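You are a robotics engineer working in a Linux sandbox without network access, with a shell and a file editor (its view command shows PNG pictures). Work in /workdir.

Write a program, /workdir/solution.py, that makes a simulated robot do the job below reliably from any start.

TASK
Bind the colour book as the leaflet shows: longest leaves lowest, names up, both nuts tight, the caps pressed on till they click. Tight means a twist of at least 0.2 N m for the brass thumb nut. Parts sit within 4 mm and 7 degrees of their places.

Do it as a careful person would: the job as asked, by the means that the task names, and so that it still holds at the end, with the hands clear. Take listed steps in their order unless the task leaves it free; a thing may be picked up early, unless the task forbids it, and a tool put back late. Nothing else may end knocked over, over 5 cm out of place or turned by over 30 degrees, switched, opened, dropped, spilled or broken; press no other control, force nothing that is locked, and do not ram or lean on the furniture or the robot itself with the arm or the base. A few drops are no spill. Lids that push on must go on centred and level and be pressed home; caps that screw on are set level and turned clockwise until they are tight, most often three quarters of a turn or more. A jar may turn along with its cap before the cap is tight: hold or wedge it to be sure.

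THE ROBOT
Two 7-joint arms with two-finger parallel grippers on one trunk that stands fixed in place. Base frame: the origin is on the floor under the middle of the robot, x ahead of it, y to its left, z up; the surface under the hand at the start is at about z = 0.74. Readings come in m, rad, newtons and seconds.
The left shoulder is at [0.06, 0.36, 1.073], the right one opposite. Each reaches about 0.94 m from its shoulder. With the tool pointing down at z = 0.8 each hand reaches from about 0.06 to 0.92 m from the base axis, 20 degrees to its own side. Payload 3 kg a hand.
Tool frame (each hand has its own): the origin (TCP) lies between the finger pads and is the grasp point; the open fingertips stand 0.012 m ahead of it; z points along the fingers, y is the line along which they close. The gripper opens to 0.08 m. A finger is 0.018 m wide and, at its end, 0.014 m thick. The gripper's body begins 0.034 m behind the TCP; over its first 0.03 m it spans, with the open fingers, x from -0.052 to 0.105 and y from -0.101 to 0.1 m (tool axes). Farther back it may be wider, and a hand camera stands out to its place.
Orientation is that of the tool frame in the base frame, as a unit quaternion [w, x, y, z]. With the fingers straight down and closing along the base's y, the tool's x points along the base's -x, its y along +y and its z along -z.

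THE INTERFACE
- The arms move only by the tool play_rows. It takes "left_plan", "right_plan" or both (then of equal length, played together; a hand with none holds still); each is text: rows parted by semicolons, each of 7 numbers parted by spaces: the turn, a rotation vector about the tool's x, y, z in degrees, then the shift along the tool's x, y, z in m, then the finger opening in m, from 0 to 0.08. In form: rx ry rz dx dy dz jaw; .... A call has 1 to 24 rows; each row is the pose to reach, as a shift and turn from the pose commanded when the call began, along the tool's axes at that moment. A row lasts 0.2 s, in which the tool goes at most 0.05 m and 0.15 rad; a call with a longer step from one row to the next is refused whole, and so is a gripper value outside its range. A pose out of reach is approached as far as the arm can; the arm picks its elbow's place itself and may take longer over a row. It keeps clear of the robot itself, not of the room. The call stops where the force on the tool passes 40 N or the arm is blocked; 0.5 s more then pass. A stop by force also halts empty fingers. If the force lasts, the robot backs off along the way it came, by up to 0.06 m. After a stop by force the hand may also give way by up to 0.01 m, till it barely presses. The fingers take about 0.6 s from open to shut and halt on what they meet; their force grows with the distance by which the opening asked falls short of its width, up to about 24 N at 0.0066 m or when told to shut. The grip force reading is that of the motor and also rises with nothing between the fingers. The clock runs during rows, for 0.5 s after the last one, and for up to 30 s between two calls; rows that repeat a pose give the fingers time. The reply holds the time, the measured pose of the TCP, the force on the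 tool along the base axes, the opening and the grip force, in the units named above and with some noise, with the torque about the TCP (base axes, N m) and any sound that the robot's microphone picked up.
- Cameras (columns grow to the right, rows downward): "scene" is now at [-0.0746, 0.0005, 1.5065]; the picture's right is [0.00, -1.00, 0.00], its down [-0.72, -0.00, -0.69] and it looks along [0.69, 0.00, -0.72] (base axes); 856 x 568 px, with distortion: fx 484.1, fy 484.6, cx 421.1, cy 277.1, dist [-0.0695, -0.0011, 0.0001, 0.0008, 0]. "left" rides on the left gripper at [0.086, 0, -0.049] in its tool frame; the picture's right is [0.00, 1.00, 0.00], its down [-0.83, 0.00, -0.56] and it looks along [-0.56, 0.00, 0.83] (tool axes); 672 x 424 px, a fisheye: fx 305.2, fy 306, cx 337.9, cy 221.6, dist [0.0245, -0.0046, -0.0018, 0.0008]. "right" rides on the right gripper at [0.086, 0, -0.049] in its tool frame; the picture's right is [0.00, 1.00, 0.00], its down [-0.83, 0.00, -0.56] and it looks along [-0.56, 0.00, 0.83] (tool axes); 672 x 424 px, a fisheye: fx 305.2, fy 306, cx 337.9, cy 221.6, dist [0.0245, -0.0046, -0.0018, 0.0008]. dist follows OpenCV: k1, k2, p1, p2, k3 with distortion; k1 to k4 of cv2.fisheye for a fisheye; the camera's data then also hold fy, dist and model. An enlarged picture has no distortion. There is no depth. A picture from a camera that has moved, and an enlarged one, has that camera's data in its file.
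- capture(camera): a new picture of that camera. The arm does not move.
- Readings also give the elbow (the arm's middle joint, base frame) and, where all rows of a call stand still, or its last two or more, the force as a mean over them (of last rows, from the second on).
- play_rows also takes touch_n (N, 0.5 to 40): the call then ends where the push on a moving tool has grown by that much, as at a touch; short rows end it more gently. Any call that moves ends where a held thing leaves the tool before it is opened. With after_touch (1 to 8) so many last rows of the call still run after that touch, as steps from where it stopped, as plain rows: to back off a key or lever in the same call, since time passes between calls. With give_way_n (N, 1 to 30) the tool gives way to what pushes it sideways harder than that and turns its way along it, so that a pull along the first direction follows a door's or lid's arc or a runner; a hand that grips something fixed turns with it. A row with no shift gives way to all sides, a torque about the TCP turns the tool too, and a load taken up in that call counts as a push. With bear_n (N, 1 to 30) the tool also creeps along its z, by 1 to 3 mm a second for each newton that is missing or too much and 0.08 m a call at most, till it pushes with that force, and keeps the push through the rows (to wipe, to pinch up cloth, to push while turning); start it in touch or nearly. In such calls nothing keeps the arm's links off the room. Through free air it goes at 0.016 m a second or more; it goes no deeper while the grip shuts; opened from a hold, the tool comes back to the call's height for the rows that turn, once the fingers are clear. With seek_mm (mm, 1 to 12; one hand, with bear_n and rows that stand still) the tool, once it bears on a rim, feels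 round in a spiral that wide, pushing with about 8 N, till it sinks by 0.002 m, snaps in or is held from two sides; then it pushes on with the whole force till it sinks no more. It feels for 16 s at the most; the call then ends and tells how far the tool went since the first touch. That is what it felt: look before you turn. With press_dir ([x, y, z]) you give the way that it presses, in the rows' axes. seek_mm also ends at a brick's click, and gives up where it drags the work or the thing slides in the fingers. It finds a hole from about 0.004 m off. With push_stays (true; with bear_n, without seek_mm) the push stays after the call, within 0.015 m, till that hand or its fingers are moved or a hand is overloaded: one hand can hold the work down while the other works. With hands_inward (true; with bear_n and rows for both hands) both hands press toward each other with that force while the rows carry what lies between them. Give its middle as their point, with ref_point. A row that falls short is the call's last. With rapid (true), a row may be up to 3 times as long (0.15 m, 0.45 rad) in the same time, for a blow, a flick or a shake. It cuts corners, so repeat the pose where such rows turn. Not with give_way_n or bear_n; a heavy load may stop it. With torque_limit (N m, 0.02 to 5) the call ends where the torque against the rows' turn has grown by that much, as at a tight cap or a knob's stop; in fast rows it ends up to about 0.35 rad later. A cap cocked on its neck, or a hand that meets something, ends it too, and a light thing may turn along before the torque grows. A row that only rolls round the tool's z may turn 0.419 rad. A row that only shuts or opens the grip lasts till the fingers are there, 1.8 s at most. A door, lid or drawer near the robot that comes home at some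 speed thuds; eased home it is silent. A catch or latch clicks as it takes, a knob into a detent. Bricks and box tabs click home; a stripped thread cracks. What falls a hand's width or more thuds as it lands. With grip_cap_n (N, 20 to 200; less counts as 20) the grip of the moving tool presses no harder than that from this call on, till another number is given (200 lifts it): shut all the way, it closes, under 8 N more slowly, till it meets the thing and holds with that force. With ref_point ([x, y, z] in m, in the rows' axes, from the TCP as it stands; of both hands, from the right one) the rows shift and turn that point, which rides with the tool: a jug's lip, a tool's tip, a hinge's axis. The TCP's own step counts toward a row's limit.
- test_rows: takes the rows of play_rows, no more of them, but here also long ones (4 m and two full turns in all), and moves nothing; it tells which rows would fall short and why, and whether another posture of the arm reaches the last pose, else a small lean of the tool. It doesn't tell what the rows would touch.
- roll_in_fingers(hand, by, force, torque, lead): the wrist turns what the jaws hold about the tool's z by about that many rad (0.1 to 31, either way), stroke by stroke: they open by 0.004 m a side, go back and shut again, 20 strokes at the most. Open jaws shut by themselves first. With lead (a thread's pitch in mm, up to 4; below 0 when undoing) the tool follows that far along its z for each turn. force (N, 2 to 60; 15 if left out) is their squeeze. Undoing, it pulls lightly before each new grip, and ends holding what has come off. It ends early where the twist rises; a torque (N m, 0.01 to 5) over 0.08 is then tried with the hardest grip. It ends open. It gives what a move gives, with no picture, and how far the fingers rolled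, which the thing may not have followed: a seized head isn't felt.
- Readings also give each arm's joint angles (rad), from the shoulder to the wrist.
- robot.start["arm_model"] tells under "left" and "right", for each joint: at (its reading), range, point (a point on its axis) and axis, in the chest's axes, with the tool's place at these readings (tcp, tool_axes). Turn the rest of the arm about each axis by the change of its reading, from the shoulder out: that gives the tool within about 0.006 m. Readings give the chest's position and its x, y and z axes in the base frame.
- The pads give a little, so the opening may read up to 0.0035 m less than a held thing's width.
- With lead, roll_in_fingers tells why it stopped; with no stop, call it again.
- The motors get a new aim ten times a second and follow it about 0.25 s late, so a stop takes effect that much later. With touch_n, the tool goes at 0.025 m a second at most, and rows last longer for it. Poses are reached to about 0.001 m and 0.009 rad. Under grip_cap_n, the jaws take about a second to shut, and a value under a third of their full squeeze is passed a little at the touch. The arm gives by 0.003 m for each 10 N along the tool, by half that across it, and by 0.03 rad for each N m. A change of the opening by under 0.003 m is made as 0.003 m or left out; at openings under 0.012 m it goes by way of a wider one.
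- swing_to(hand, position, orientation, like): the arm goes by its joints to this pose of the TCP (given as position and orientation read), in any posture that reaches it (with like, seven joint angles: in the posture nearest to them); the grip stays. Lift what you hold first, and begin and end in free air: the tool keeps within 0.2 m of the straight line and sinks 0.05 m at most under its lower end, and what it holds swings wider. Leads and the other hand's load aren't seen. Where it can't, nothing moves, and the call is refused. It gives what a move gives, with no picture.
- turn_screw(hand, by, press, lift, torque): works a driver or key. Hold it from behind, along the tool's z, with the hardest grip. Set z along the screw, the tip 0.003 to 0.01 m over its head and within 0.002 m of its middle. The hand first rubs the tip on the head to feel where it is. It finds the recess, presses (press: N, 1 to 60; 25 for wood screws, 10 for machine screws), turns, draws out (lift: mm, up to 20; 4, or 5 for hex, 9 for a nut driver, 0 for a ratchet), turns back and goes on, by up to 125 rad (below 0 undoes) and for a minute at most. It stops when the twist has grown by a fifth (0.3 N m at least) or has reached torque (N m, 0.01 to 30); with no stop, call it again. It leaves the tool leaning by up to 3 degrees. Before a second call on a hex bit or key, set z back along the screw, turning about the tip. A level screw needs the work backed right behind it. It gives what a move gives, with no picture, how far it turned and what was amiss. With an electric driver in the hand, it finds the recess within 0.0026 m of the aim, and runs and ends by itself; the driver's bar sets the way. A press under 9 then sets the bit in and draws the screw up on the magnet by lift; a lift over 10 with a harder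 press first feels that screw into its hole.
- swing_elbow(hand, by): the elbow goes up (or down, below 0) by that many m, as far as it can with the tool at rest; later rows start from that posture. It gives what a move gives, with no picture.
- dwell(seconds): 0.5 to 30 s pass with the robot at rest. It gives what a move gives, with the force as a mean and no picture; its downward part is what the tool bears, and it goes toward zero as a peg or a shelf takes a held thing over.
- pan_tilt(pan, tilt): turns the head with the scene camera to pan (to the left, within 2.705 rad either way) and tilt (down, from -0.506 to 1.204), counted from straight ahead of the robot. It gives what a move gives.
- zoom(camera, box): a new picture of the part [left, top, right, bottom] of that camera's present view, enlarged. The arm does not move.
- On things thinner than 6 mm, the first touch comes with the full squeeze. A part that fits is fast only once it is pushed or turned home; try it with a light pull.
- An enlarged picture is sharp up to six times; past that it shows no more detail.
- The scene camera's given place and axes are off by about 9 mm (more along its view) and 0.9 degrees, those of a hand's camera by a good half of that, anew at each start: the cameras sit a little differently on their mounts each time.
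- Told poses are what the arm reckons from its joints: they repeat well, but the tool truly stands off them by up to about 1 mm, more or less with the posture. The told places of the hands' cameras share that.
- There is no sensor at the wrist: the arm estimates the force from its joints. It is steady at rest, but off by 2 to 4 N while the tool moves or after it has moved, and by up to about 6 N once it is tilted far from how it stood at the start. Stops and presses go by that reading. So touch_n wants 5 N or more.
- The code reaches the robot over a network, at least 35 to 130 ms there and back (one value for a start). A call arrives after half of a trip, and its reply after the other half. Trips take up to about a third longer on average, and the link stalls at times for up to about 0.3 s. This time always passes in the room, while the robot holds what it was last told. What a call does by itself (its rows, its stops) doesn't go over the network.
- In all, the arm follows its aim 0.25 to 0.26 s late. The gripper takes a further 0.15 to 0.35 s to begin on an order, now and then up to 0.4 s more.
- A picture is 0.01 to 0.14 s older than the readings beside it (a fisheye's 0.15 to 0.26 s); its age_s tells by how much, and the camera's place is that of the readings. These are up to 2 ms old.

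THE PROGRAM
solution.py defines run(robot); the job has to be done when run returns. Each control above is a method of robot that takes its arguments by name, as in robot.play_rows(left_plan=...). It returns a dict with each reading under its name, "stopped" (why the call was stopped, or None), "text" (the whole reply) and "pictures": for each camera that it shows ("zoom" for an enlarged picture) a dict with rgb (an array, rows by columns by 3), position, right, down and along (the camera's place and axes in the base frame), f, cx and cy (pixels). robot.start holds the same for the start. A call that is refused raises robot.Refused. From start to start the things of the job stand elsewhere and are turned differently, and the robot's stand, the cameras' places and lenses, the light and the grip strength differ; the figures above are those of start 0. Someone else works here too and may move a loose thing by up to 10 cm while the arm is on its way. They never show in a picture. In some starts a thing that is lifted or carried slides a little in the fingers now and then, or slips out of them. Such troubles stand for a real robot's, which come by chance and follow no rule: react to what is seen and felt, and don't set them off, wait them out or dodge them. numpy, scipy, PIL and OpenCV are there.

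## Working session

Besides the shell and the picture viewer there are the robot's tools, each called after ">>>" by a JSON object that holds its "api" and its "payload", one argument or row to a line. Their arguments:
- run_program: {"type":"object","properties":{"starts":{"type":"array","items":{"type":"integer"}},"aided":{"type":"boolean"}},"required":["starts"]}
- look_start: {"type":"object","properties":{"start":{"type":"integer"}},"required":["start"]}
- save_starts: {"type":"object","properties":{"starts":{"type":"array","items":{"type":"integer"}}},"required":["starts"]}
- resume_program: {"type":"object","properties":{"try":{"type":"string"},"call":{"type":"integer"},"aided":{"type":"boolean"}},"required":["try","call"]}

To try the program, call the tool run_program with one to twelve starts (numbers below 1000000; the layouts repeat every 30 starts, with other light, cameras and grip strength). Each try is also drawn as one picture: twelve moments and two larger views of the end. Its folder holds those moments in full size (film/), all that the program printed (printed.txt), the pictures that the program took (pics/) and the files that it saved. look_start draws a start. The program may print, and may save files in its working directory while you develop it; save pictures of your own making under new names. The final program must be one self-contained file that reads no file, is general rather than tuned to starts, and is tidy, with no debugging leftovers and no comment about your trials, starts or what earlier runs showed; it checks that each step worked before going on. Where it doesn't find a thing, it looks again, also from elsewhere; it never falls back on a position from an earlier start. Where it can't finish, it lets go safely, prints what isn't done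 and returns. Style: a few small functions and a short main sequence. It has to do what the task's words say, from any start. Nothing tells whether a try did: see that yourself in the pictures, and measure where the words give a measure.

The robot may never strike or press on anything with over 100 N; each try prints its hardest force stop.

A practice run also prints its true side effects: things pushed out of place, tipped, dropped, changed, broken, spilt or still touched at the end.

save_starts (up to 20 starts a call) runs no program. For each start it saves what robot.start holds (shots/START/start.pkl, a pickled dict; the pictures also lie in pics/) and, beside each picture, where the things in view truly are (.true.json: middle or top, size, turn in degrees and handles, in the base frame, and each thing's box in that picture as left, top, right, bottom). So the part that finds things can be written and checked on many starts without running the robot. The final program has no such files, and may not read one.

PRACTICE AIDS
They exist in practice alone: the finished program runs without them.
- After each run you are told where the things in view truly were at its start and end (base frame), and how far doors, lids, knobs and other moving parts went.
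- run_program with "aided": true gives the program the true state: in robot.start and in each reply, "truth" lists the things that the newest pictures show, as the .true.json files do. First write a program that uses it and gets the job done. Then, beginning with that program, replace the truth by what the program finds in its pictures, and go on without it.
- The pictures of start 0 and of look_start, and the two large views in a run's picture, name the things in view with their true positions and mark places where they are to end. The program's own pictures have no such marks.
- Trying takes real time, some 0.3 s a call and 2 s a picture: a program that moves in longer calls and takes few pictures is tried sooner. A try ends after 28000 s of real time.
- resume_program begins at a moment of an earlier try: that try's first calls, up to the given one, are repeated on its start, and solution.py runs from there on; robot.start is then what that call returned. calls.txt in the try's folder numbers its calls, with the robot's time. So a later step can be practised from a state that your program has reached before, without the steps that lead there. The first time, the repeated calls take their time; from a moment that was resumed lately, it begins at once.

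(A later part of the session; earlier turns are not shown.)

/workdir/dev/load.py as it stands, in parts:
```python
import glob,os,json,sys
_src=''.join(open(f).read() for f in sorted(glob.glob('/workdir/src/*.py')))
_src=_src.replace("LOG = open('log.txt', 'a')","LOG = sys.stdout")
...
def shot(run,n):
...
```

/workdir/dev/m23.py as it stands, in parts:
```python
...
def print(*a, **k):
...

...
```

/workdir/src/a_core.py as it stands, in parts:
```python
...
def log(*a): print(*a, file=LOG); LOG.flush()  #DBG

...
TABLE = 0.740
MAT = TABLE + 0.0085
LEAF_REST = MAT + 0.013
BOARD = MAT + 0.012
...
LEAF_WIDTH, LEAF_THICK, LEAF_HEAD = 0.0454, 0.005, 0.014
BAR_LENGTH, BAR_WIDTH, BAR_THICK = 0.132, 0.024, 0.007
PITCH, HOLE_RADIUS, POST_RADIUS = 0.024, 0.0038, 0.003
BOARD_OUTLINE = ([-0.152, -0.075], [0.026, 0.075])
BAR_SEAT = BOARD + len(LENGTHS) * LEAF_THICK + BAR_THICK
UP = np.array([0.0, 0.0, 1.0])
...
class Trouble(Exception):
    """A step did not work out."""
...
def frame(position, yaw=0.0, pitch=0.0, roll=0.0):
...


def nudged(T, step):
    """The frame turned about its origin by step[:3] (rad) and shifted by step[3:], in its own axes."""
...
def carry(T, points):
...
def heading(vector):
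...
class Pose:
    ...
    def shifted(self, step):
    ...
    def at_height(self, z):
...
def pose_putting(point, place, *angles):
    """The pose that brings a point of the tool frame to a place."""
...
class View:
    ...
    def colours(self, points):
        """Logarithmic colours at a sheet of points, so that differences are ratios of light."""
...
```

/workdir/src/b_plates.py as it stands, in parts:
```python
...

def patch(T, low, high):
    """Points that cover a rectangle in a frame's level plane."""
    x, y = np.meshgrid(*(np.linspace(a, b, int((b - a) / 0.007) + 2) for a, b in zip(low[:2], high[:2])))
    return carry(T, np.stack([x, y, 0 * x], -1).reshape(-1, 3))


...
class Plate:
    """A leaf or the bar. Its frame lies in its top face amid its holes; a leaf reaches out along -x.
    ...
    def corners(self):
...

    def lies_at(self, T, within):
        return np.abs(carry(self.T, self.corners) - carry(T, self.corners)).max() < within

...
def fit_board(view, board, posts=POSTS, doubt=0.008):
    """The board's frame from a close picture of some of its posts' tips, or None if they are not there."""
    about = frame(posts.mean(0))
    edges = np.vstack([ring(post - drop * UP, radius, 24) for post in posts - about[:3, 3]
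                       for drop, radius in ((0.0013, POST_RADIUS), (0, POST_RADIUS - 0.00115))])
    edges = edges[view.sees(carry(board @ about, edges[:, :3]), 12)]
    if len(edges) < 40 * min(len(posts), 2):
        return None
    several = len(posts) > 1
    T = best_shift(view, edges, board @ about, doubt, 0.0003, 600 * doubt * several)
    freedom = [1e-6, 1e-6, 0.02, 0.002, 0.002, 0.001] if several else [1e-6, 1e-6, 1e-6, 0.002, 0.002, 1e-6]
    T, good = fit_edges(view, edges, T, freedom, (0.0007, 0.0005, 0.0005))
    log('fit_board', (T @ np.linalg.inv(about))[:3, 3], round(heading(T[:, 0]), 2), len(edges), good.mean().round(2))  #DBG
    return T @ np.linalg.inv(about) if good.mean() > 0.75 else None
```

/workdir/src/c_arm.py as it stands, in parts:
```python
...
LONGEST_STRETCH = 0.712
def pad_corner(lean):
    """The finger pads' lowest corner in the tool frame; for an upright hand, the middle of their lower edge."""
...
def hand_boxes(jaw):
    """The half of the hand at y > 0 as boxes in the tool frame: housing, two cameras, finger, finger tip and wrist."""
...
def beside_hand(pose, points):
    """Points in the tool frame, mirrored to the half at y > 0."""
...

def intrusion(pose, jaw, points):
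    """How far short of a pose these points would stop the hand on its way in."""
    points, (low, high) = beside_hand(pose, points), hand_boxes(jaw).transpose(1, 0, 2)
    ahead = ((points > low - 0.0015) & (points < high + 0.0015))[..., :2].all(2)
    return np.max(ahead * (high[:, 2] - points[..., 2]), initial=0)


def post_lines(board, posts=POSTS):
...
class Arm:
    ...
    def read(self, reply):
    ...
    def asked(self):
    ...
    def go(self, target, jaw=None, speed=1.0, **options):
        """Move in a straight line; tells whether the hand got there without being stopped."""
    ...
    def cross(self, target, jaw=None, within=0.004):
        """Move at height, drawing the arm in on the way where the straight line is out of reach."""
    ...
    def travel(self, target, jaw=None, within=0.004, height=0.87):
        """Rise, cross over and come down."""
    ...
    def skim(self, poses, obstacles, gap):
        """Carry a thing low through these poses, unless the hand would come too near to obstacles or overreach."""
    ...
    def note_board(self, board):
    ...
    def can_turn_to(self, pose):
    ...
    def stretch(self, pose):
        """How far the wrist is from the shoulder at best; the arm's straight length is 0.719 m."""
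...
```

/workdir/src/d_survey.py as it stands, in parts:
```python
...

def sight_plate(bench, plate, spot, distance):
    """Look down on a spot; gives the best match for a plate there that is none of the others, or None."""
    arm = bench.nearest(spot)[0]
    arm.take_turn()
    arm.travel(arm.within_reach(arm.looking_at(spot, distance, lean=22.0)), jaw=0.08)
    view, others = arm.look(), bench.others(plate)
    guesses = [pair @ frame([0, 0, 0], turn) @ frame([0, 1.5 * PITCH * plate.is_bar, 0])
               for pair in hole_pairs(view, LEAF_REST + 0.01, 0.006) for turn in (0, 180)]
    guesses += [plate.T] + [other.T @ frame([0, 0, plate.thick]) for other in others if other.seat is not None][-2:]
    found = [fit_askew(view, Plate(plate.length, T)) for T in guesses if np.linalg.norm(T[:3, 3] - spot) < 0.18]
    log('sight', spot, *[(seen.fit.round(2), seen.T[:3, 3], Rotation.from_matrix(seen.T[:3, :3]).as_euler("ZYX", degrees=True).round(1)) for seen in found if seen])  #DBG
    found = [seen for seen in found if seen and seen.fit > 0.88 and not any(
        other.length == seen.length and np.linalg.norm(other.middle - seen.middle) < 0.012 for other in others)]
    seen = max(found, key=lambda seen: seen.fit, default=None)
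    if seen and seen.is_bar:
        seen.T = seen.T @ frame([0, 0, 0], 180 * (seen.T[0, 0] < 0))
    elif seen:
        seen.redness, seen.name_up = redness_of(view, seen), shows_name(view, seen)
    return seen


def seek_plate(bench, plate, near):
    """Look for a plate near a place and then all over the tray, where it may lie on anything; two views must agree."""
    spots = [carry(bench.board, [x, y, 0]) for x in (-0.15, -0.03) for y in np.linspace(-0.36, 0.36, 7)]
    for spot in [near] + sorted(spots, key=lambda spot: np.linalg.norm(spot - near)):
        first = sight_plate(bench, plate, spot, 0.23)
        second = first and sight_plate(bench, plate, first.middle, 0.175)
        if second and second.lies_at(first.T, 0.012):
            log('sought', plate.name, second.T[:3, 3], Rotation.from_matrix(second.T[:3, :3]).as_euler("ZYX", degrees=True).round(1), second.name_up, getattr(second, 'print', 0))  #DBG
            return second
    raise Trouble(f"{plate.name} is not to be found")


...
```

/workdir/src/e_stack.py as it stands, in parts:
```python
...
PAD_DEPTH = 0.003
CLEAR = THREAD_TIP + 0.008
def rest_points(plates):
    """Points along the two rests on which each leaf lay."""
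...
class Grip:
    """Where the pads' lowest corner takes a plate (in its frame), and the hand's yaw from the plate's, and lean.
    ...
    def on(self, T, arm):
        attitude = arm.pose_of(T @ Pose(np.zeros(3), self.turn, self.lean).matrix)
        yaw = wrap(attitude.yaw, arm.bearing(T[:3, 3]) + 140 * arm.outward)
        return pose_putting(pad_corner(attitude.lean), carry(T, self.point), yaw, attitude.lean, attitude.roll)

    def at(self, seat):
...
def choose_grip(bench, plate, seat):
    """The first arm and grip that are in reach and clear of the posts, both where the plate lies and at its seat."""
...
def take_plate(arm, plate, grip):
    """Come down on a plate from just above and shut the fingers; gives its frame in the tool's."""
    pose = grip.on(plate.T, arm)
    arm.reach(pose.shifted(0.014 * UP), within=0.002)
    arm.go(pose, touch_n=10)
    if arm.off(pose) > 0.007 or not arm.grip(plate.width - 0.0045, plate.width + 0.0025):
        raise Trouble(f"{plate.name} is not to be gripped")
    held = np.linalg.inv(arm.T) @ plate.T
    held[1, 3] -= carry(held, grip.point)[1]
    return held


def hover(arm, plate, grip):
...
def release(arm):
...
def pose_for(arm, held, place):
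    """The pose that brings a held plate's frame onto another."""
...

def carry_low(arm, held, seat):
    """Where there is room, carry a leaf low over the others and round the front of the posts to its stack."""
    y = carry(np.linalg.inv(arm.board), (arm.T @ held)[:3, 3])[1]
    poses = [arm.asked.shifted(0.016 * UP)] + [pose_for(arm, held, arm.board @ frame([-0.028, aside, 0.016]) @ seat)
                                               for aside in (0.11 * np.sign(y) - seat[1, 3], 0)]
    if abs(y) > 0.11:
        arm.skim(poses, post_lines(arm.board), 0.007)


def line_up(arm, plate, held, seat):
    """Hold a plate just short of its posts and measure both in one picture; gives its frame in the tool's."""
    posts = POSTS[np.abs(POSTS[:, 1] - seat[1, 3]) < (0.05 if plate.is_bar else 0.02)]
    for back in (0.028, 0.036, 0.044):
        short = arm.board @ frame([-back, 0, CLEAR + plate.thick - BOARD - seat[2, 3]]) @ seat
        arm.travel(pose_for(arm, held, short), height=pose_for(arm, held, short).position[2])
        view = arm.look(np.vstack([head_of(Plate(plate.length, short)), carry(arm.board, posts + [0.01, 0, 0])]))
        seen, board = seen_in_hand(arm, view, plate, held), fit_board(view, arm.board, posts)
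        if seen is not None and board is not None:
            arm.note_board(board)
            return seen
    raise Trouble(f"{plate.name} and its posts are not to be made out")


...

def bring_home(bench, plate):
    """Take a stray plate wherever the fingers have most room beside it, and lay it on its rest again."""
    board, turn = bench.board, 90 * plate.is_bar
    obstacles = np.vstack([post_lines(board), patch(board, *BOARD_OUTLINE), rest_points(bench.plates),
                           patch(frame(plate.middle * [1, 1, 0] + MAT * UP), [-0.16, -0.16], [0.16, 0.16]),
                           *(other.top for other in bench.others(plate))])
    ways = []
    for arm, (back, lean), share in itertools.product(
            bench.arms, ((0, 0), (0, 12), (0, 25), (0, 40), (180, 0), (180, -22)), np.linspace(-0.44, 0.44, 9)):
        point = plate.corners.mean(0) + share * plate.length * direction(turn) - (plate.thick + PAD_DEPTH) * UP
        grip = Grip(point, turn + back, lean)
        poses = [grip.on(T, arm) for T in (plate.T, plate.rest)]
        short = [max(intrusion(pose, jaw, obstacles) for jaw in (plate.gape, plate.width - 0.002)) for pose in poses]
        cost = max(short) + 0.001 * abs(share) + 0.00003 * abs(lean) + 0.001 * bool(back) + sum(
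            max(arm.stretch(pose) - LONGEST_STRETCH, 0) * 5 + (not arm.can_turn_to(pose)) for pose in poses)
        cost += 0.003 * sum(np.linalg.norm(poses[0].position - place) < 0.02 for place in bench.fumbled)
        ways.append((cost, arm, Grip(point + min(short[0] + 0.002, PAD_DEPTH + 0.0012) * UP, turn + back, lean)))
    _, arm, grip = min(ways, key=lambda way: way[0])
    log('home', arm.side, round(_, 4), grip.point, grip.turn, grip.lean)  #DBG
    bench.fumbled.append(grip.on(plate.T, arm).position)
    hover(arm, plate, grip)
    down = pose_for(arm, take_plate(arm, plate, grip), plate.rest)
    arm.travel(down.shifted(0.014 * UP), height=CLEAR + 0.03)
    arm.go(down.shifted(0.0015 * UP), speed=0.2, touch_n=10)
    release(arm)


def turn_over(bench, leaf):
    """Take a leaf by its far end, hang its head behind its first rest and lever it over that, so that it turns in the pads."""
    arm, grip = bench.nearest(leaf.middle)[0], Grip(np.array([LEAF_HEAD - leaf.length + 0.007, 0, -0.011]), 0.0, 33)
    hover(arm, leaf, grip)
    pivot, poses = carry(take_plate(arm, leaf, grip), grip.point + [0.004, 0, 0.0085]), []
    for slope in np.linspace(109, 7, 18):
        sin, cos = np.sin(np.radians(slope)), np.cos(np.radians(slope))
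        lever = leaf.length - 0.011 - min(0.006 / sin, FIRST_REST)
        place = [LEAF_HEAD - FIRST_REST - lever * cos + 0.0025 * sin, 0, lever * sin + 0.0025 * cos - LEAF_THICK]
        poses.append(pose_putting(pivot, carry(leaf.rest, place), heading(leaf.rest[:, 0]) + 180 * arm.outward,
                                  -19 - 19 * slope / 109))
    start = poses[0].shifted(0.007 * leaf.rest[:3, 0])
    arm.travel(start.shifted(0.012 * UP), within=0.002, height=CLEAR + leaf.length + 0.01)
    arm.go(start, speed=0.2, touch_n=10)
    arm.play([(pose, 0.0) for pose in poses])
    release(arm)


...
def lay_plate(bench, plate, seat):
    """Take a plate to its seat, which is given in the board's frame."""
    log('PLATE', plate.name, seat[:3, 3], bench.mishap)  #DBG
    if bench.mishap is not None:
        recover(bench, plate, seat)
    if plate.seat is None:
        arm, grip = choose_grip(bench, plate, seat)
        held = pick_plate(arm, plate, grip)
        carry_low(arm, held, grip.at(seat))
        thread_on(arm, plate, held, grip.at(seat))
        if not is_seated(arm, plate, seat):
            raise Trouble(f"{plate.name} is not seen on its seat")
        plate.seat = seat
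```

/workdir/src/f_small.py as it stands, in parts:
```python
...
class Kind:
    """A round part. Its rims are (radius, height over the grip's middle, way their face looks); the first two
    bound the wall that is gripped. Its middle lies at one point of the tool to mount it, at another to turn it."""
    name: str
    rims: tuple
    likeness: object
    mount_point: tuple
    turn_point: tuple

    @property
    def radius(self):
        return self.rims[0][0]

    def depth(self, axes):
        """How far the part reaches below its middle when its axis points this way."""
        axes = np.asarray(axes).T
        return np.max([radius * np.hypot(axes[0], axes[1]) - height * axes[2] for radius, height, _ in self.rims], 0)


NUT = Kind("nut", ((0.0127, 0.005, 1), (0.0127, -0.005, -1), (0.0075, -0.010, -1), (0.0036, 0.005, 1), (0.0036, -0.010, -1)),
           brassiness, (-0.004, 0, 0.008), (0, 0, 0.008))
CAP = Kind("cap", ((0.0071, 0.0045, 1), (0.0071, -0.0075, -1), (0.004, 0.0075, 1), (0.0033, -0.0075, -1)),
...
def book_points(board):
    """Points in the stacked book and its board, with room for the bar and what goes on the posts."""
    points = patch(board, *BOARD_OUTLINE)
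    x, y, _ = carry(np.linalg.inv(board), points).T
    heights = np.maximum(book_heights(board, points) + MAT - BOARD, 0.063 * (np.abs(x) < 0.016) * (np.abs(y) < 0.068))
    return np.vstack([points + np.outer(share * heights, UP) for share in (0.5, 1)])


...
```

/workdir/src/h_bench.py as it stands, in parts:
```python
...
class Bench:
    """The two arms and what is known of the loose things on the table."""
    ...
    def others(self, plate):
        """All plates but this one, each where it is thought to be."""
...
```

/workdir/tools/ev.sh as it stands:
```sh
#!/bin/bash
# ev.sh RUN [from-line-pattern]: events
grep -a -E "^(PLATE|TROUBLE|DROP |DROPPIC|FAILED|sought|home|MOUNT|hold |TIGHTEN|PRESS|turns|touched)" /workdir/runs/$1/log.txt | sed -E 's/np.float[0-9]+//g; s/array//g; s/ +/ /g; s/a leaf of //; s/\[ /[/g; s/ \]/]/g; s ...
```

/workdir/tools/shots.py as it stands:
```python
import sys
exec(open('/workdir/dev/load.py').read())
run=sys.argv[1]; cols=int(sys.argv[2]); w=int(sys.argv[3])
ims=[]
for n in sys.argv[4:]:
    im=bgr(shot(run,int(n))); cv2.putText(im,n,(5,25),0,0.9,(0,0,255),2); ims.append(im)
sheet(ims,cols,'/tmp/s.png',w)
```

View /tmp/d.png

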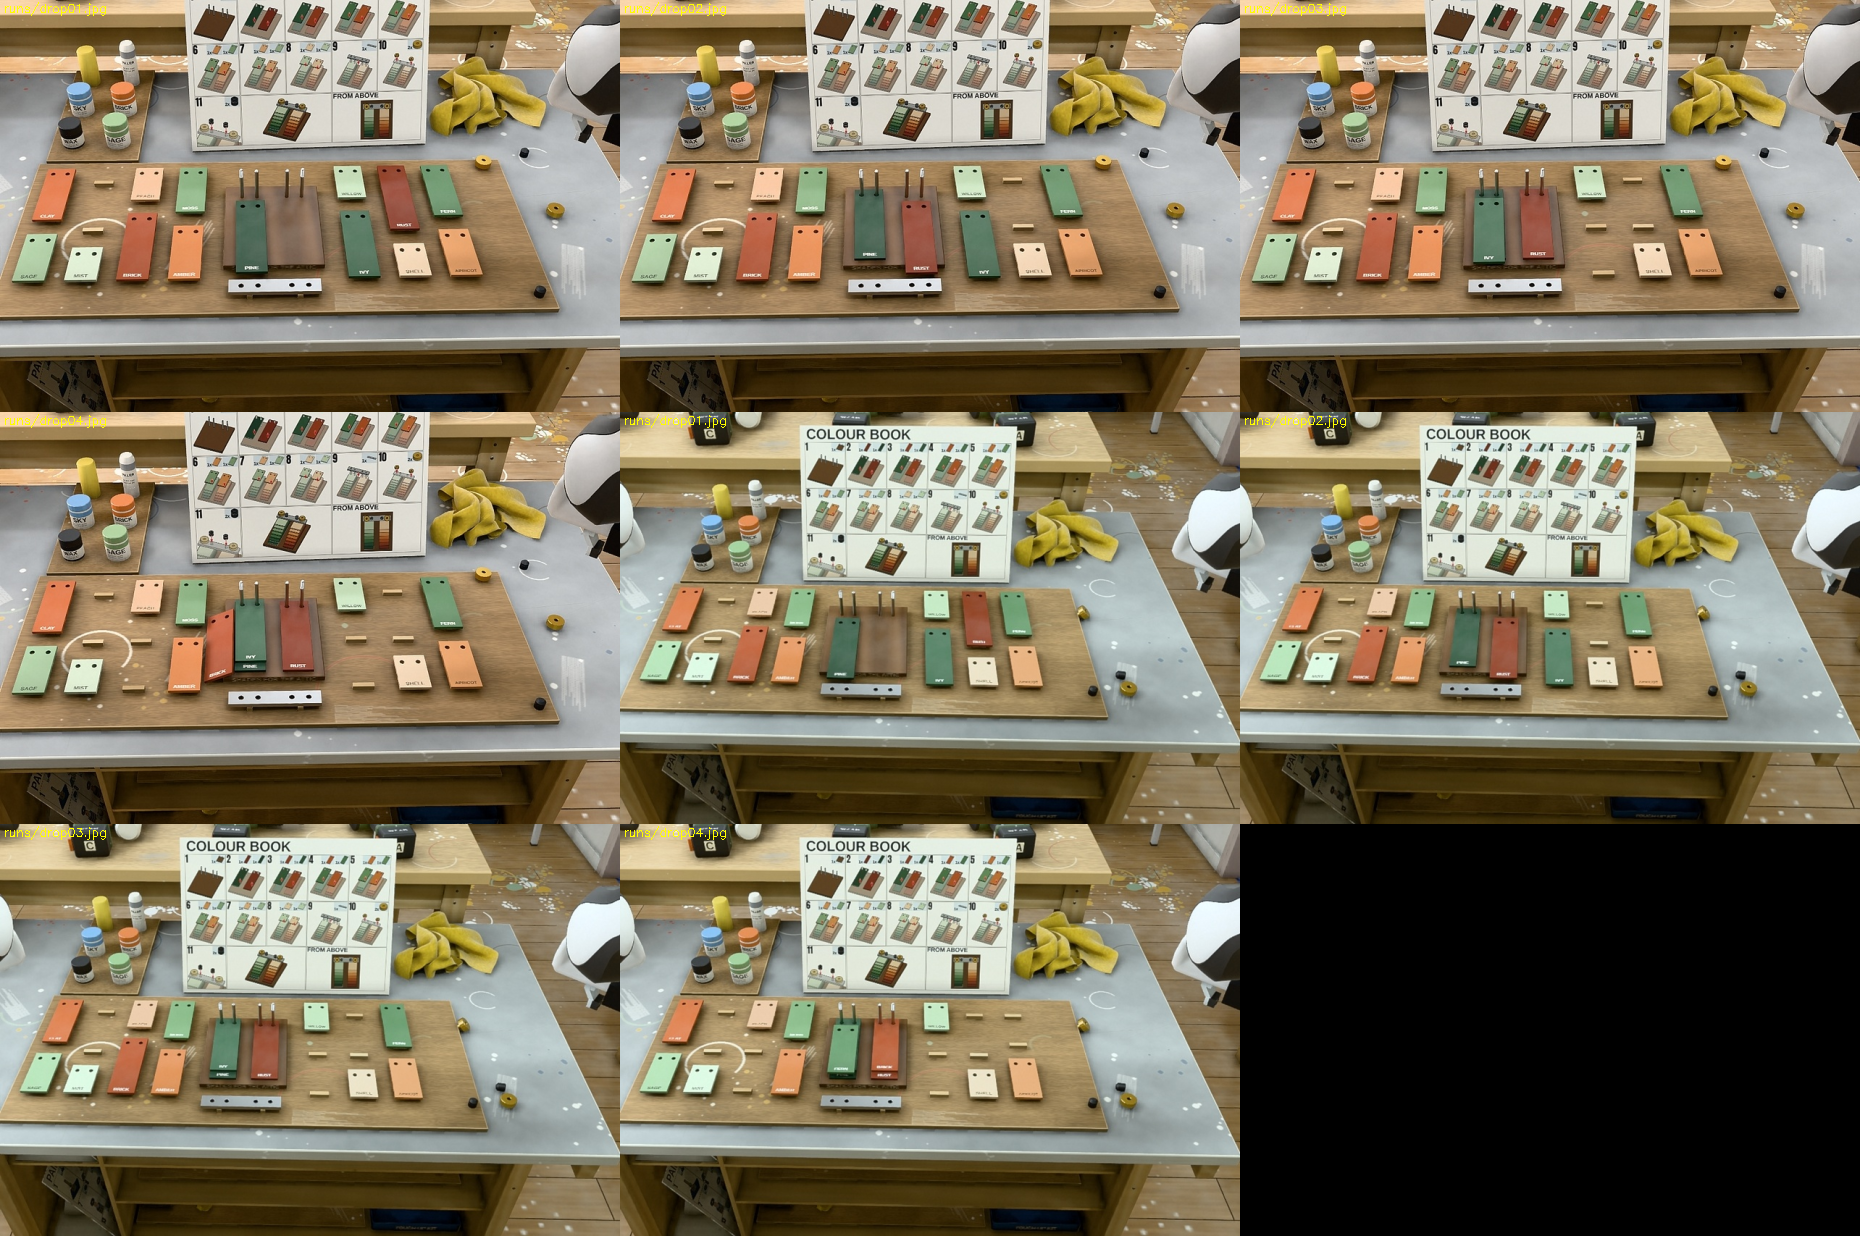

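```bash
cd /workdir
sed -n '/DROPPIC 4/,$p' runs/057_start1/log.txt | grep -a -E "^(sight|  shot|TROUBLE|home)" | sed -E 's/np.float[0-9]+//g; s/array//g; s/ +/ /g; s/([0-9]\.[0-9]{3})[0-9]+/\1/g' | cut -c1-200 | head -16;  sed -n '/DROPPIC 2/,/DROPPIC 3/p' runs/057_start1/log.txt | grep -a -E "^(fit_board|contrast|board|  shot|TROUBLE)" | head -24 | tr '\n' '|'
```

```text
 shot 69
 shot 70
 shot 71
sight [ 0.708 -0.01 0.760] ((0.98), ([0.783, 0.006 , 0.773]), ([ 0.6, -0.6, 1.8])) ((1.0), ([0.783, 0.006 , 0.773]), ([ 0.6, -1. , 1.5])) ((0.92), ([ 0.782, -0.064, 0.774]), ([-0.1, 0. , 5.8])) ((0.92
 shot 72
sight [ 0.726 -0.064 0.774] ((0.93), ([0.783, 0.006, 0.771]), ([0.7, 0.3, 0.4]))
 shot 73
sight [ 0.753 -0.029 0.762] ((0.98), ([0.757, 0.055, 0.758 ]), ([ -1.7, -4.1, -22.4])) ((0.9), ([ 0.784, -0.063, 0.782]), ([ 0.6, -3.2, 10.6])) ((0.9), ([0.783, 0.005, 0.782]), ([ 0.2, -3.5, -4.6])) (
 shot 74
sight [0.700 0.057 0.754 ] ((0.94), ([0.781 , 0.004, 0.770]), ([ 1. , -0.6, -0.2])) ((0.88), ([ 0.776, -0.056 , 0.780]), ([-0.4, 0.3, 6.4])) ((0.89), ([ 0.779, -0.064, 0.769]), ([-0.6, 0.5, 1.7])) ((0
 shot 75
sight [ 0.633 -0.029 0.762] ((0.98), ([0.761, 0.056, 0.756]), ([ 0.2, 0.7, -23. ])) ((0.98), ([0.783, 0.005, 0.771]), ([0.8, 1. , 1.6])) ((0.88), ([ 0.779, -0.065, 0.774]), ([ 0. , -0.6, 6.8])) ((0.89
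 shot 76
sight [0.704 0.055 0.757] ((0.95), ([0.781, 0.004 , 0.769]), ([ 0.8, -0.2, -0.6])) ((0.87), ([ 0.777, -0.055, 0.782]), ([ 0.4, -0.5, 7. ])) ((0.89), ([ 0.777, -0.057 , 0.779]), ([-0.8, 0.9, 6.6])) ((0
 shot 77
sight [0.753 0.090 0.762] ((1.0), ([0.755, 0.050, 0.758]), ([ 0.2, 0.6, -22.7]))
  shot 39|contrast 0.67|fit_board [ 0.7834 -0.0293  0.7608] 0.15 192 0.72|  shot 40|contrast 0.67|fit_board [ 0.7834 -0.029   0.761 ] -0.19 192 0.71|  shot 41|board 0.77591974|  shot 42|contrast 0.68|fit_board [ 0.7832 -0.0302  0.7605] -0.66 192 0.71|  shot 43|board 0.74623305|  shot 44|contrast 0.67|fit_board [ 0.7832 -0.0292  0.761 ] 0.04 192 0.72|TROUBLE the board's posts are not to be made out|  shot 45|contrast 0.67|fit_board [ 0.7835 -0.0292  0.7613] 0.12 192 0.73|  shot 46|contrast 0.68|fit_board [ 0.7834 -0.0294  0.7616] 0.17 192 0.83|  shot 47|
```

```bash
cd /workdir && python3 tools/shots.py 057_start1 3 640 71 74 76 77 78 39
```

```text
(no output)
```

View /tmp/s.png

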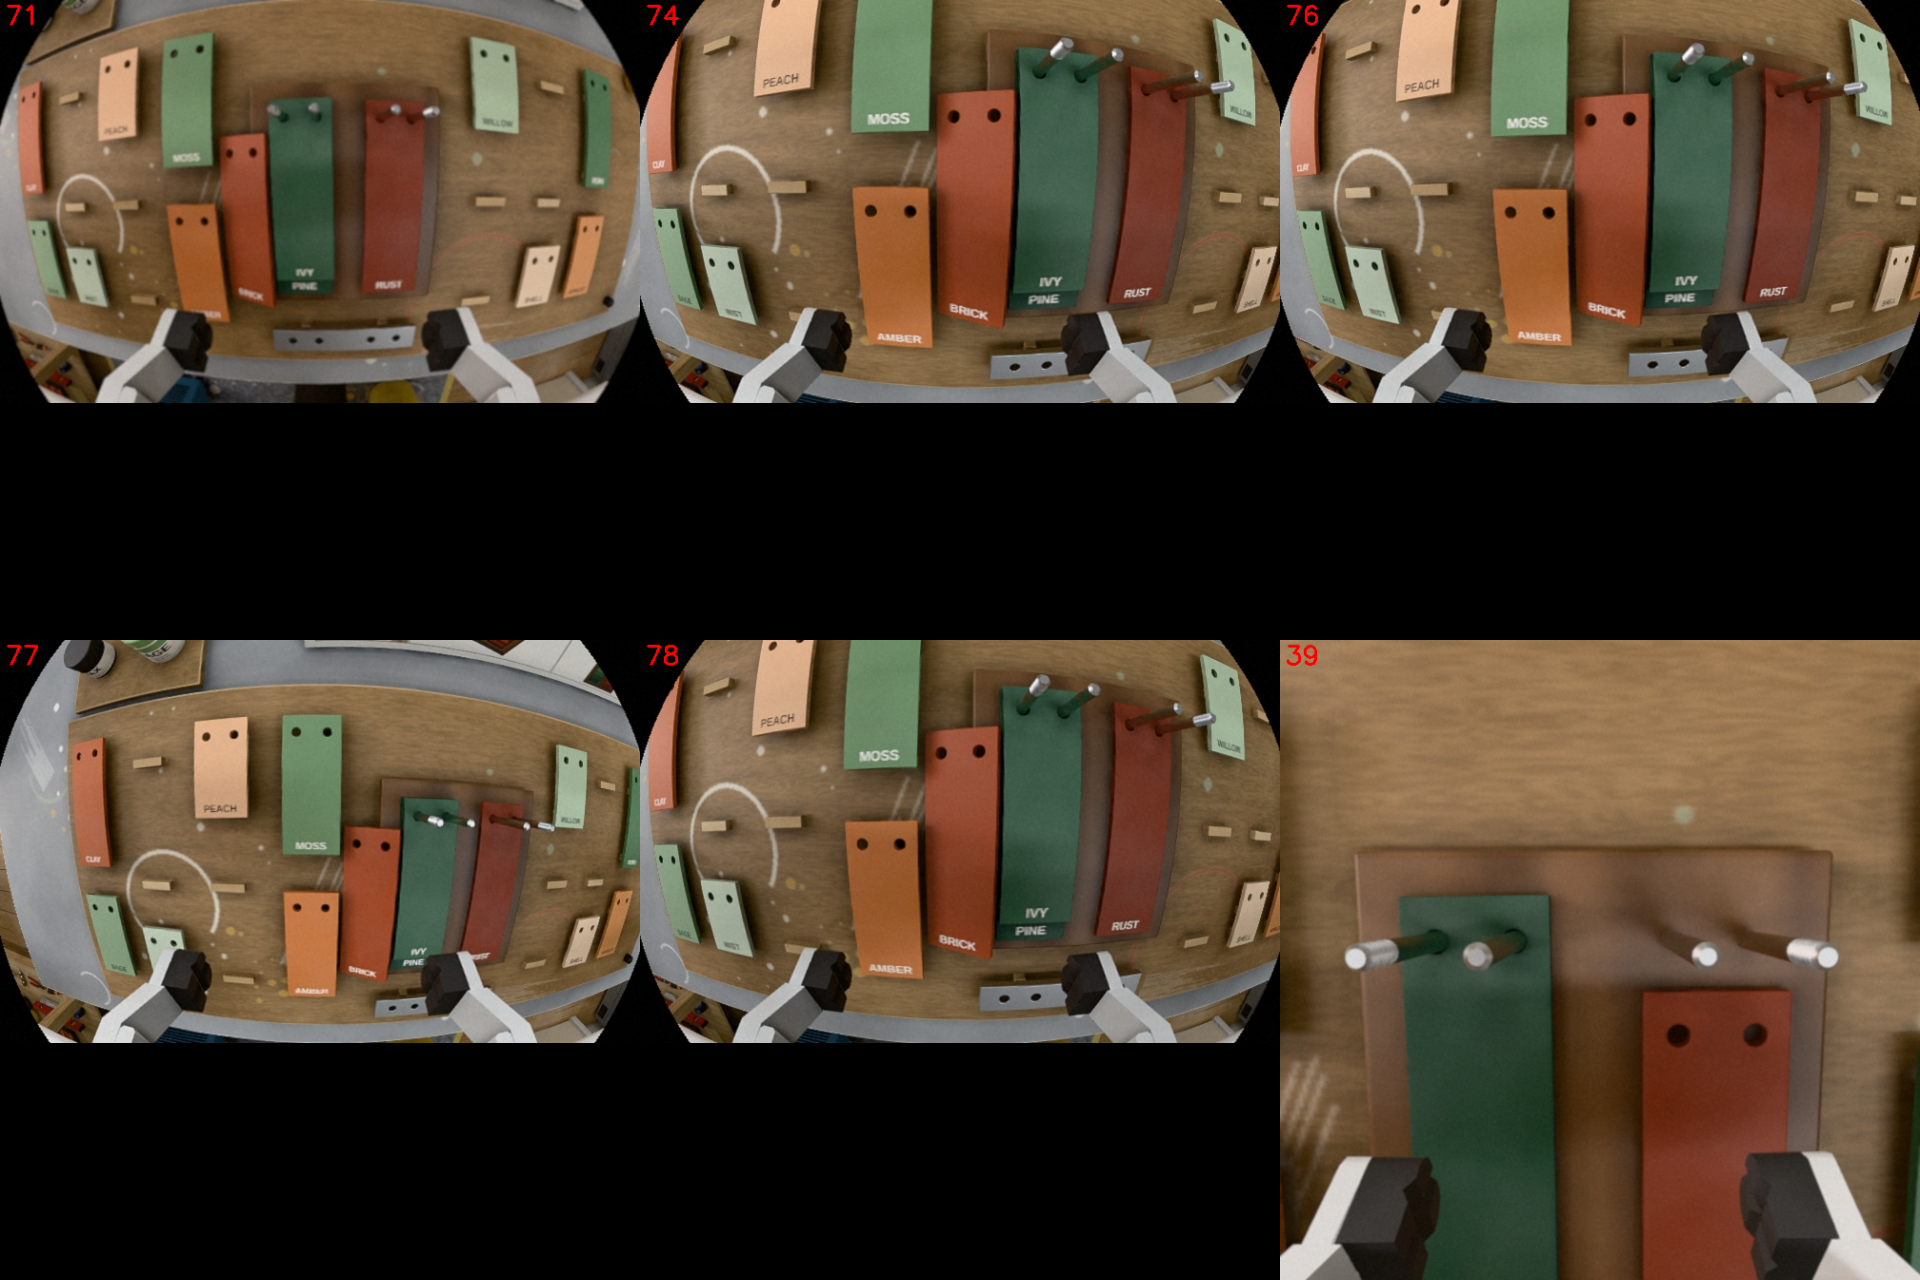

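```bash
cd /workdir && python3 - <<'P'
import sys; sys.path.insert(0,'/workdir/dev')
from load import *
v=shot('057_start1',71)
xs=np.arange(.46,.62,.005)
for y in (-.03,):
    pts=np.stack([xs,np.full_like(xs,y+0.0),np.full_like(xs,TABLE)],-1)
    c=np.exp(v.colours(pts[None])[0])-12
    for x,cc in zip(xs,c): print(round(x,3),cc.round(), end='; ')
import re,glob,collections
H=collections.defaultdict(list)
for f in glob.glob('runs/0[45]*/log.txt'):
    for m in re.finditer(r'fit_board \[(.*?)\] (\S+) (\d+) (\S+)',open(f,errors='replace').read()):
        H[int(m[3])>100].append((float(m[4]),f[5:15],m[1],m[2]))
print()
for k,v in H.items():
    v.sort(); print(k,len(v)); [print('  ',x) for x in v[:14]]
P
```

```text
0.46 [11.  7.  2.]; 0.465 [10.  7.  2.]; 0.47 [10.  7.  2.]; 0.475 [9. 3. 0.]; 0.48 [7. 3. 0.]; 0.485 [11.  5.  0.]; 0.49 [10.  6.  0.]; 0.495 [10.  6.  1.]; 0.5 [8. 4. 0.]; 0.505 [48. 44. 41.]; 0.51 [121. 119. 115.]; 0.515 [121. 119. 117.]; 0.52 [118. 117. 117.]; 0.525 [121. 118. 118.]; 0.53 [118. 116. 116.]; 0.535 [115. 112. 112.]; 0.54 [113. 110. 105.]; 0.545 [117.  96.  68.]; 0.55 [97. 72. 41.]; 0.555 [92. 74. 51.]; 0.56 [112. 109. 107.]; 0.565 [112. 110. 109.]; 0.57 [111. 109. 108.]; 0.575 [111. 110. 109.]; 0.58 [112. 110. 109.]; 0.585 [70. 55. 40.]; 0.59 [53. 37.  9.]; 0.595 [65. 44. 18.]; 0.6 [85. 63. 34.]; 0.605 [89. 67. 39.]; 0.61 [84. 62. 35.]; 0.615 [82. 60. 33.]; 
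True 60
   (0.52, '057_start2', '0.835  0.0634 0.7599', '4.76')
   (0.64, '055_start1', ' 0.7814 -0.0315  0.7621', '-0.18')
   (0.68, '057_start1', ' 0.7808 -0.0313  0.7619', '-0.03')
   (0.68, '057_start2', '0.8324 0.0907 0.7606', '14.41')
   (0.69, '056_start1', ' 0.7832 -0.0295  0.7615', '0.2')
   (0.71, '056_start1', ' 0.7809 -0.0314  0.7629', '0.01')
   (0.71, '057_start1', ' 0.7832 -0.0302  0.7605', '-0.66')
   (0.71, '057_start1', ' 0.7834 -0.029   0.761 ', '-0.19')
   (0.72, '057_start1', ' 0.7832 -0.0292  0.761 ', '0.04')
   (0.72, '057_start1', ' 0.7834 -0.0293  0.7608', '0.15')
   (0.73, '057_start1', ' 0.7835 -0.0292  0.7613', '0.12')
   (0.78, '056_start1', ' 0.7808 -0.0317  0.7621', '-0.13')
   (0.79, '057_start1', ' 0.7809 -0.0316  0.7617', '-0.18')
   (0.83, '057_start1', ' 0.7834 -0.0294  0.7616', '0.17')
False 120
   (0.45, '049_start2', '0.8344 0.0622 0.7614', '-4.51')
   (0.45, '049_start2', '0.8348 0.0625 0.7619', '0.12')
   (0.47, '047_start2', '0.8389 0.0725 0.7619', '-2.68')
   (0.48, '047_start2', '0.8237 0.0696 0.7615', '-3.51')
   (0.48, '047_start2', '0.8261 0.0689 0.7619', '-5.86')
   (0.48, '047_start2', '0.8389 0.0726 0.762 ', '-2.68')
   (0.48, '047_start2', '0.84   0.0725 0.7619', '-0.18')
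   (0.5, '047_start2', '0.8379 0.0727 0.762 ', '-5.18')
   (0.5, '047_start2', '0.8384 0.0727 0.7621', '-3.94')
   (0.5, '047_start2', '0.84   0.0729 0.7621', '1.07')
   (0.51, '047_start2', '0.8237 0.0698 0.7612', '-4.13')
   (0.53, '047_start2', '0.8239 0.0697 0.7616', '-3.83')
   (0.55, '047_start2', ' 0.7333 -0.0152  0.7608', '14.46')
   (0.55, '047_start2', ' 0.7365 -0.0156  0.7603', '5.17')
```

```bash
cd /workdir && python3 - <<'P'
import re,glob,collections
H=[]
for f in glob.glob('runs/0[2345]*/log.txt'):
    prev=None
    for m in re.finditer(r'contrast (\S+)\nfit_board \[(.*?)\] (\S+) (\d+) (\S+)',open(f,errors='replace').read()):
        if int(m[4])<100 and .54<float(m[5])<.83: H.append((float(m[5]),m[1],m[4],f[5:15],m[2],m[3]))
for x in sorted(H): print(x)
P
```

```text
(0.55, '0.51', '96', '047_start2', ' 0.7365 -0.0156  0.7603', '5.17')
(0.55, '0.55', '96', '057_start2', '0.8356 0.0634 0.7603', '-1.2')
(0.55, '0.56', '96', '047_start2', ' 0.7333 -0.0152  0.7608', '14.46')
(0.56, '0.51', '96', '047_start2', ' 0.7374 -0.0157  0.7605', '5.64')
(0.56, '0.56', '96', '035_start4', '0.7629 0.1644 0.761 ', '31.47')
(0.57, '0.54', '96', '057_start2', '0.8381 0.0637 0.7604', '2.11')
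(0.58, '0.51', '96', '047_start2', ' 0.7373 -0.0156  0.7609', '6.51')
(0.58, '0.52', '96', '047_start2', ' 0.75   -0.0161  0.7599', '12.66')
(0.58, '0.57', '96', '047_start2', ' 0.7343 -0.0146  0.761 ', '15.14')
(0.59, '0.57', '96', '047_start2', ' 0.7341 -0.0149  0.7605', '15.27')
(0.6, '0.51', '96', '047_start2', ' 0.737  -0.0156  0.7612', '6.29')
(0.6, '0.58', '96', '047_start2', ' 0.7339 -0.0149  0.7607', '15.03')
(0.61, '0.56', '96', '047_start2', ' 0.734  -0.0141  0.7609', '14.78')
(0.61, '0.61', '96', '057_start2', '0.8259 0.0709 0.7608', '2.63')
(0.73, '0.78', '96', '035_start4', ' 0.7751 -0.0847  0.7616', '-3.09')
(0.78, '0.72', '96', '053_start0', '0.7822 0.0213 0.7604', '-0.22')
(0.79, '0.91', '96', '049_start2', '0.8259 0.039  0.7619', '-11.89')
(0.8, '0.89', '96', '053_start5', '0.7822 0.0166 0.7606', '-1.14')
(0.8, '0.9', '96', '049_start2', '0.8255 0.0388 0.7617', '-11.92')
```

```bash
cd /workdir && python3 - <<'P'
def sub(f,a,b):
    s=open(f).read(); assert s.count(a)==1,(f,a,s.count(a)); open(f,'w').write(s.replace(a,b))
B,E,D,F='src/b_plates.py','src/e_stack.py','src/d_survey.py','src/f_small.py'
sub(B,'''def patch(T, low, high):
    """Points that cover a rectangle in a frame's level plane."""
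    x, y = np.meshgrid(*(np.linspace(a, b, int((b - a) / 0.007) + 2) for a, b in zip(low[:2], high[:2])))''',
'''def patch(T, low, high, step=0.0025):
    """Points that cover a rectangle in a frame's level plane."""
    x, y = np.meshgrid(*(np.linspace(a, b, int((b - a) / step) + 2) for a, b in zip(low[:2], high[:2])))''')
sub(F,'patch(board, *BOARD_OUTLINE)','patch(board, *BOARD_OUTLINE, 0.007)')
sub(B,'''    return T @ np.linalg.inv(about) if good.mean() > 0.75 else None''','''    return T @ np.linalg.inv(about) if good.mean() > 0.84 - 0.06 * len(posts) else None''')
sub(B,'''    def lies_at(self, T, within):''','''    @property
    def lengthwise(self):
        return np.array([0.0, 1.0, 0.0] if self.is_bar else [1.0, 0.0, 0.0])

    def levelled(self):
        """The plate as a nearly level hand has to take it: less aslant across its width, and as low as its lower side."""
        slope = np.arcsin(self.T[2, :3] @ np.cross(UP, self.lengthwise))
        excess = slope - np.clip(slope, -0.14, 0.14)
        T = nudged(self.T, np.r_[-excess * self.lengthwise, -self.thick / 2 * UP])
        return Plate(self.length, T @ frame((self.thick - self.width * abs(np.sin(excess))) / 2 * UP))

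    def lies_at(self, T, within):''')
sub(E,'''        return pose_putting(pad_corner(attitude.lean), carry(T, self.point), yaw, attitude.lean, attitude.roll)''',
'''        return pose_putting(pad_corner(self.lean), carry(T, self.point), yaw, attitude.lean, attitude.roll)''')
s=open(E).read()
i=s.index('def carry_low'); j=s.index('def line_up')
s=s[:i]+'''def short_of(board, plate, seat, back=0.028):
    """A plate's frame just before and over the tips of its posts."""
    return board @ frame([-back, 0, CLEAR + plate.thick - BOARD - seat[2, 3]]) @ seat


def carry_low(arm, plate, held, seat):
    """Carry a plate low along its row, across the front of the tray and up its stack; so it lies open if it slips."""
    y = carry(np.linalg.inv(arm.board), (arm.T @ held)[:3, 3])[1]
    lane = [arm.board @ frame([-0.175 - plate.corners.mean(0)[0], aside, 0.022 + plate.thick]) for aside in (y, seat[1, 3])]
    poses = [pose_for(arm, held, place) for place in (*lane, short_of(arm.board, plate, seat))]
    arm.skim([arm.asked.at_height(poses[0].position[2]), *poses], post_lines(arm.board), 0.007)


'''+s[j:]
i=s.index('def bring_home'); j=s.index('def turn_over')
s=s[:i]+'''def bring_home(bench, plate):
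    """Take a stray plate wherever the fingers have most room beside it, and lay it on its rest again."""
    board, stray, ways = bench.board, plate.levelled(), []
    obstacles = np.vstack([post_lines(board), patch(board, *BOARD_OUTLINE), rest_points(bench.plates),
                           patch(frame(plate.middle * [1, 1, 0] + MAT * UP), [-0.16, -0.14], [0.16, 0.14]),
                           *(other.top for other in bench.others(plate))])
    for arm, (turn, lean), along in itertools.product(bench.arms, ((0, 0), (0, 12), (0, 25), (0, 40), (180, 0), (180, -22)),
                                                      np.linspace(0.004, plate.length - 0.012, 10) - plate.length / 2):
        point = plate.corners.mean(0) + along * plate.lengthwise - (plate.thick + PAD_DEPTH) * UP
        grip = Grip(point, turn + heading(plate.lengthwise), lean)
        poses = [grip.on(T, arm) for T in (stray.T, plate.rest)]
        if all(arm.stretch(pose) < LONGEST_STRETCH and arm.can_turn_to(pose) for pose in poses):
            short = [intrusion(pose, plate.width - 0.002, plate.gape, obstacles) for pose in poses]
            grip.point = point + min(short[0] + 0.002, PAD_DEPTH + 0.0012) * UP
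            cost = max(short) + 0.007 * abs(along) + 0.00003 * abs(lean) + 0.001 * bool(turn)
            ways.append((cost + 0.003 * sum(np.linalg.norm(poses[0].position - p) < 0.02 for p in bench.fumbled), arm, grip))
    if not ways:
        raise Trouble(f"{plate.name} lies out of reach")
    _, arm, grip = min(ways, key=lambda way: way[0])
    log('home', arm.side, round(_, 4), grip.point, grip.turn, grip.lean)  #DBG
    bench.fumbled.append(grip.on(stray.T, arm).position)
    hover(arm, stray, grip)
    down = pose_for(arm, take_plate(arm, stray, grip), plate.rest)
    arm.travel(down.shifted(0.014 * UP), height=CLEAR + 0.03)
    arm.go(down.shifted(0.0015 * UP), speed=0.2, touch_n=10)
    release(arm)


'''+s[j:]
open(E,'w').write(s)
sub(E,'''        short = arm.board @ frame([-back, 0, CLEAR + plate.thick - BOARD - seat[2, 3]]) @ seat
''','''        short = short_of(arm.board, plate, seat, back)
''')
sub(E,'carry_low(arm, held, grip.at(seat))','carry_low(arm, plate, held, grip.at(seat))')
sub(E,'plate.width - 0.0045, plate.width + 0.0025','0.8 * plate.width, plate.width + 0.0025')
sub('src/c_arm.py','''def intrusion(pose, jaw, points):
    """How far short of a pose these points would stop the hand on its way in."""
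    points, (low, high) = beside_hand(pose, points), hand_boxes(jaw).transpose(1, 0, 2)
''','''def intrusion(pose, shut, gape, points):
    """How far short of a pose these points would stop the hand on its way in, at any opening between these two."""
    points, low, high = beside_hand(pose, points), hand_boxes(shut)[:, 0], hand_boxes(gape)[:, 1]
''')
sub(D,'''def sight_plate(bench, plate, spot, distance):''','''def sight_plate(bench, plate, spot, distance, guess):''')
sub(D,'''    guesses += [plate.T] + [other''','''    guesses += [guess] + [other''')
sub(D,'''        first = sight_plate(bench, plate, spot, 0.23)
        second = first and sight_plate(bench, plate, first.middle, 0.175)''','''        first = sight_plate(bench, plate, spot, 0.23, plate.T)
        second = first and sight_plate(bench, plate, first.middle, 0.175, first.T)''')
P
sed -n '/def travel/,/def skim/p' src/c_arm.py
```

```text
    def travel(self, target, jaw=None, within=0.004, height=0.87):
        """Rise, cross over and come down."""
        if abs(self.joints[2]) > 1.5:
            self.park()
        height = max(height, target.position[2])
        if self.pose.position[2] < height - 0.02:
            self.reach(self.pose.at_height(height))
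        if target.position[2] < height - 0.02:
            self.cross(target.at_height(height), jaw)
        self.cross(target, jaw, within)

    def skim(self, poses, obstacles, gap):
```

```bash
cd /workdir && cat > dev/t30.py <<'P'
import sys; sys.path.insert(0,'/workdir/dev')
from load import *
import pickle,time
d=pickle.load(open('/workdir/shots/0/start.pkl','rb'))
class R: start=d
rel=[(.156,.781,.248),(.156,.781,-.234),(.141,.675,-.16),(.141,.676,.174),(.126,.796,-.308),(.126,.796,.322),(.111,.653,.322),(.111,.661,.1),(.096,.804,.1),(.096,.653,-.308),(.081,.638,.248),(.081,.819,.174),(.066,.818,-.16),(.066,.638,-.234)]
for bx,by in ((.783,-.08),(.783,.12),(.833,.07)):
    bench=Bench(R); b=frame([bx,by,BOARD]); bench.left.note_board(b)
    bench.plates=[Plate(L,frame([x-.783+bx+L/2-.014,y+.03+by,LEAF_REST])) for L,x,y in rel]+[Plate(BAR_LENGTH,frame([bx-.195,by,LEAF_REST+.002]))]
    for p in bench.plates: p.rest=p.T
    print(bx,by)
    for k,p in enumerate(bench.plates):
        seat=frame([0,(-1)**k*1.5*PITCH,(k//2+1)*LEAF_THICK]) if k<14 else frame([0,0,BAR_SEAT-BOARD])
        import io; LOG=io.StringIO()
        arm,grip=choose_grip(bench,p,seat); pose=grip.on(p.T,arm); arm.pose=pose; arm.T=arm.aim=pose.matrix; arm.width=p.width
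        out=[]; arm.reach=lambda q: out.append(q)
        carry_low(arm,p,np.linalg.inv(arm.T)@p.T,grip.at(seat))
        print(' ',p.length,arm.side[0],grip.lean,LOG.getvalue().split('\n')[-2],[tuple(q.position.round(2)) for q in out[1:2]], len(out))
LOG=sys.stdout
P
python3 dev/t30.py | sed 's/np.float64//g'
```

```text
0.783 -0.08
grip left [-0.05   0.    -0.008] 25 0.0 0
skim 0.0645 0.6129Traceback (most recent call last):
  File "/workdir/dev/t30.py", line 18, in <module>
    print(' ',p.length,arm.side[0],grip.lean,LOG.getvalue().split('\n')[-2],[tuple(q.position.round(2)) for q in out[1:2]], len(out))
                                             ~~~~~~~~~~~~~~~~~~~~~~~~~~^^^^
IndexError: list index out of range
```

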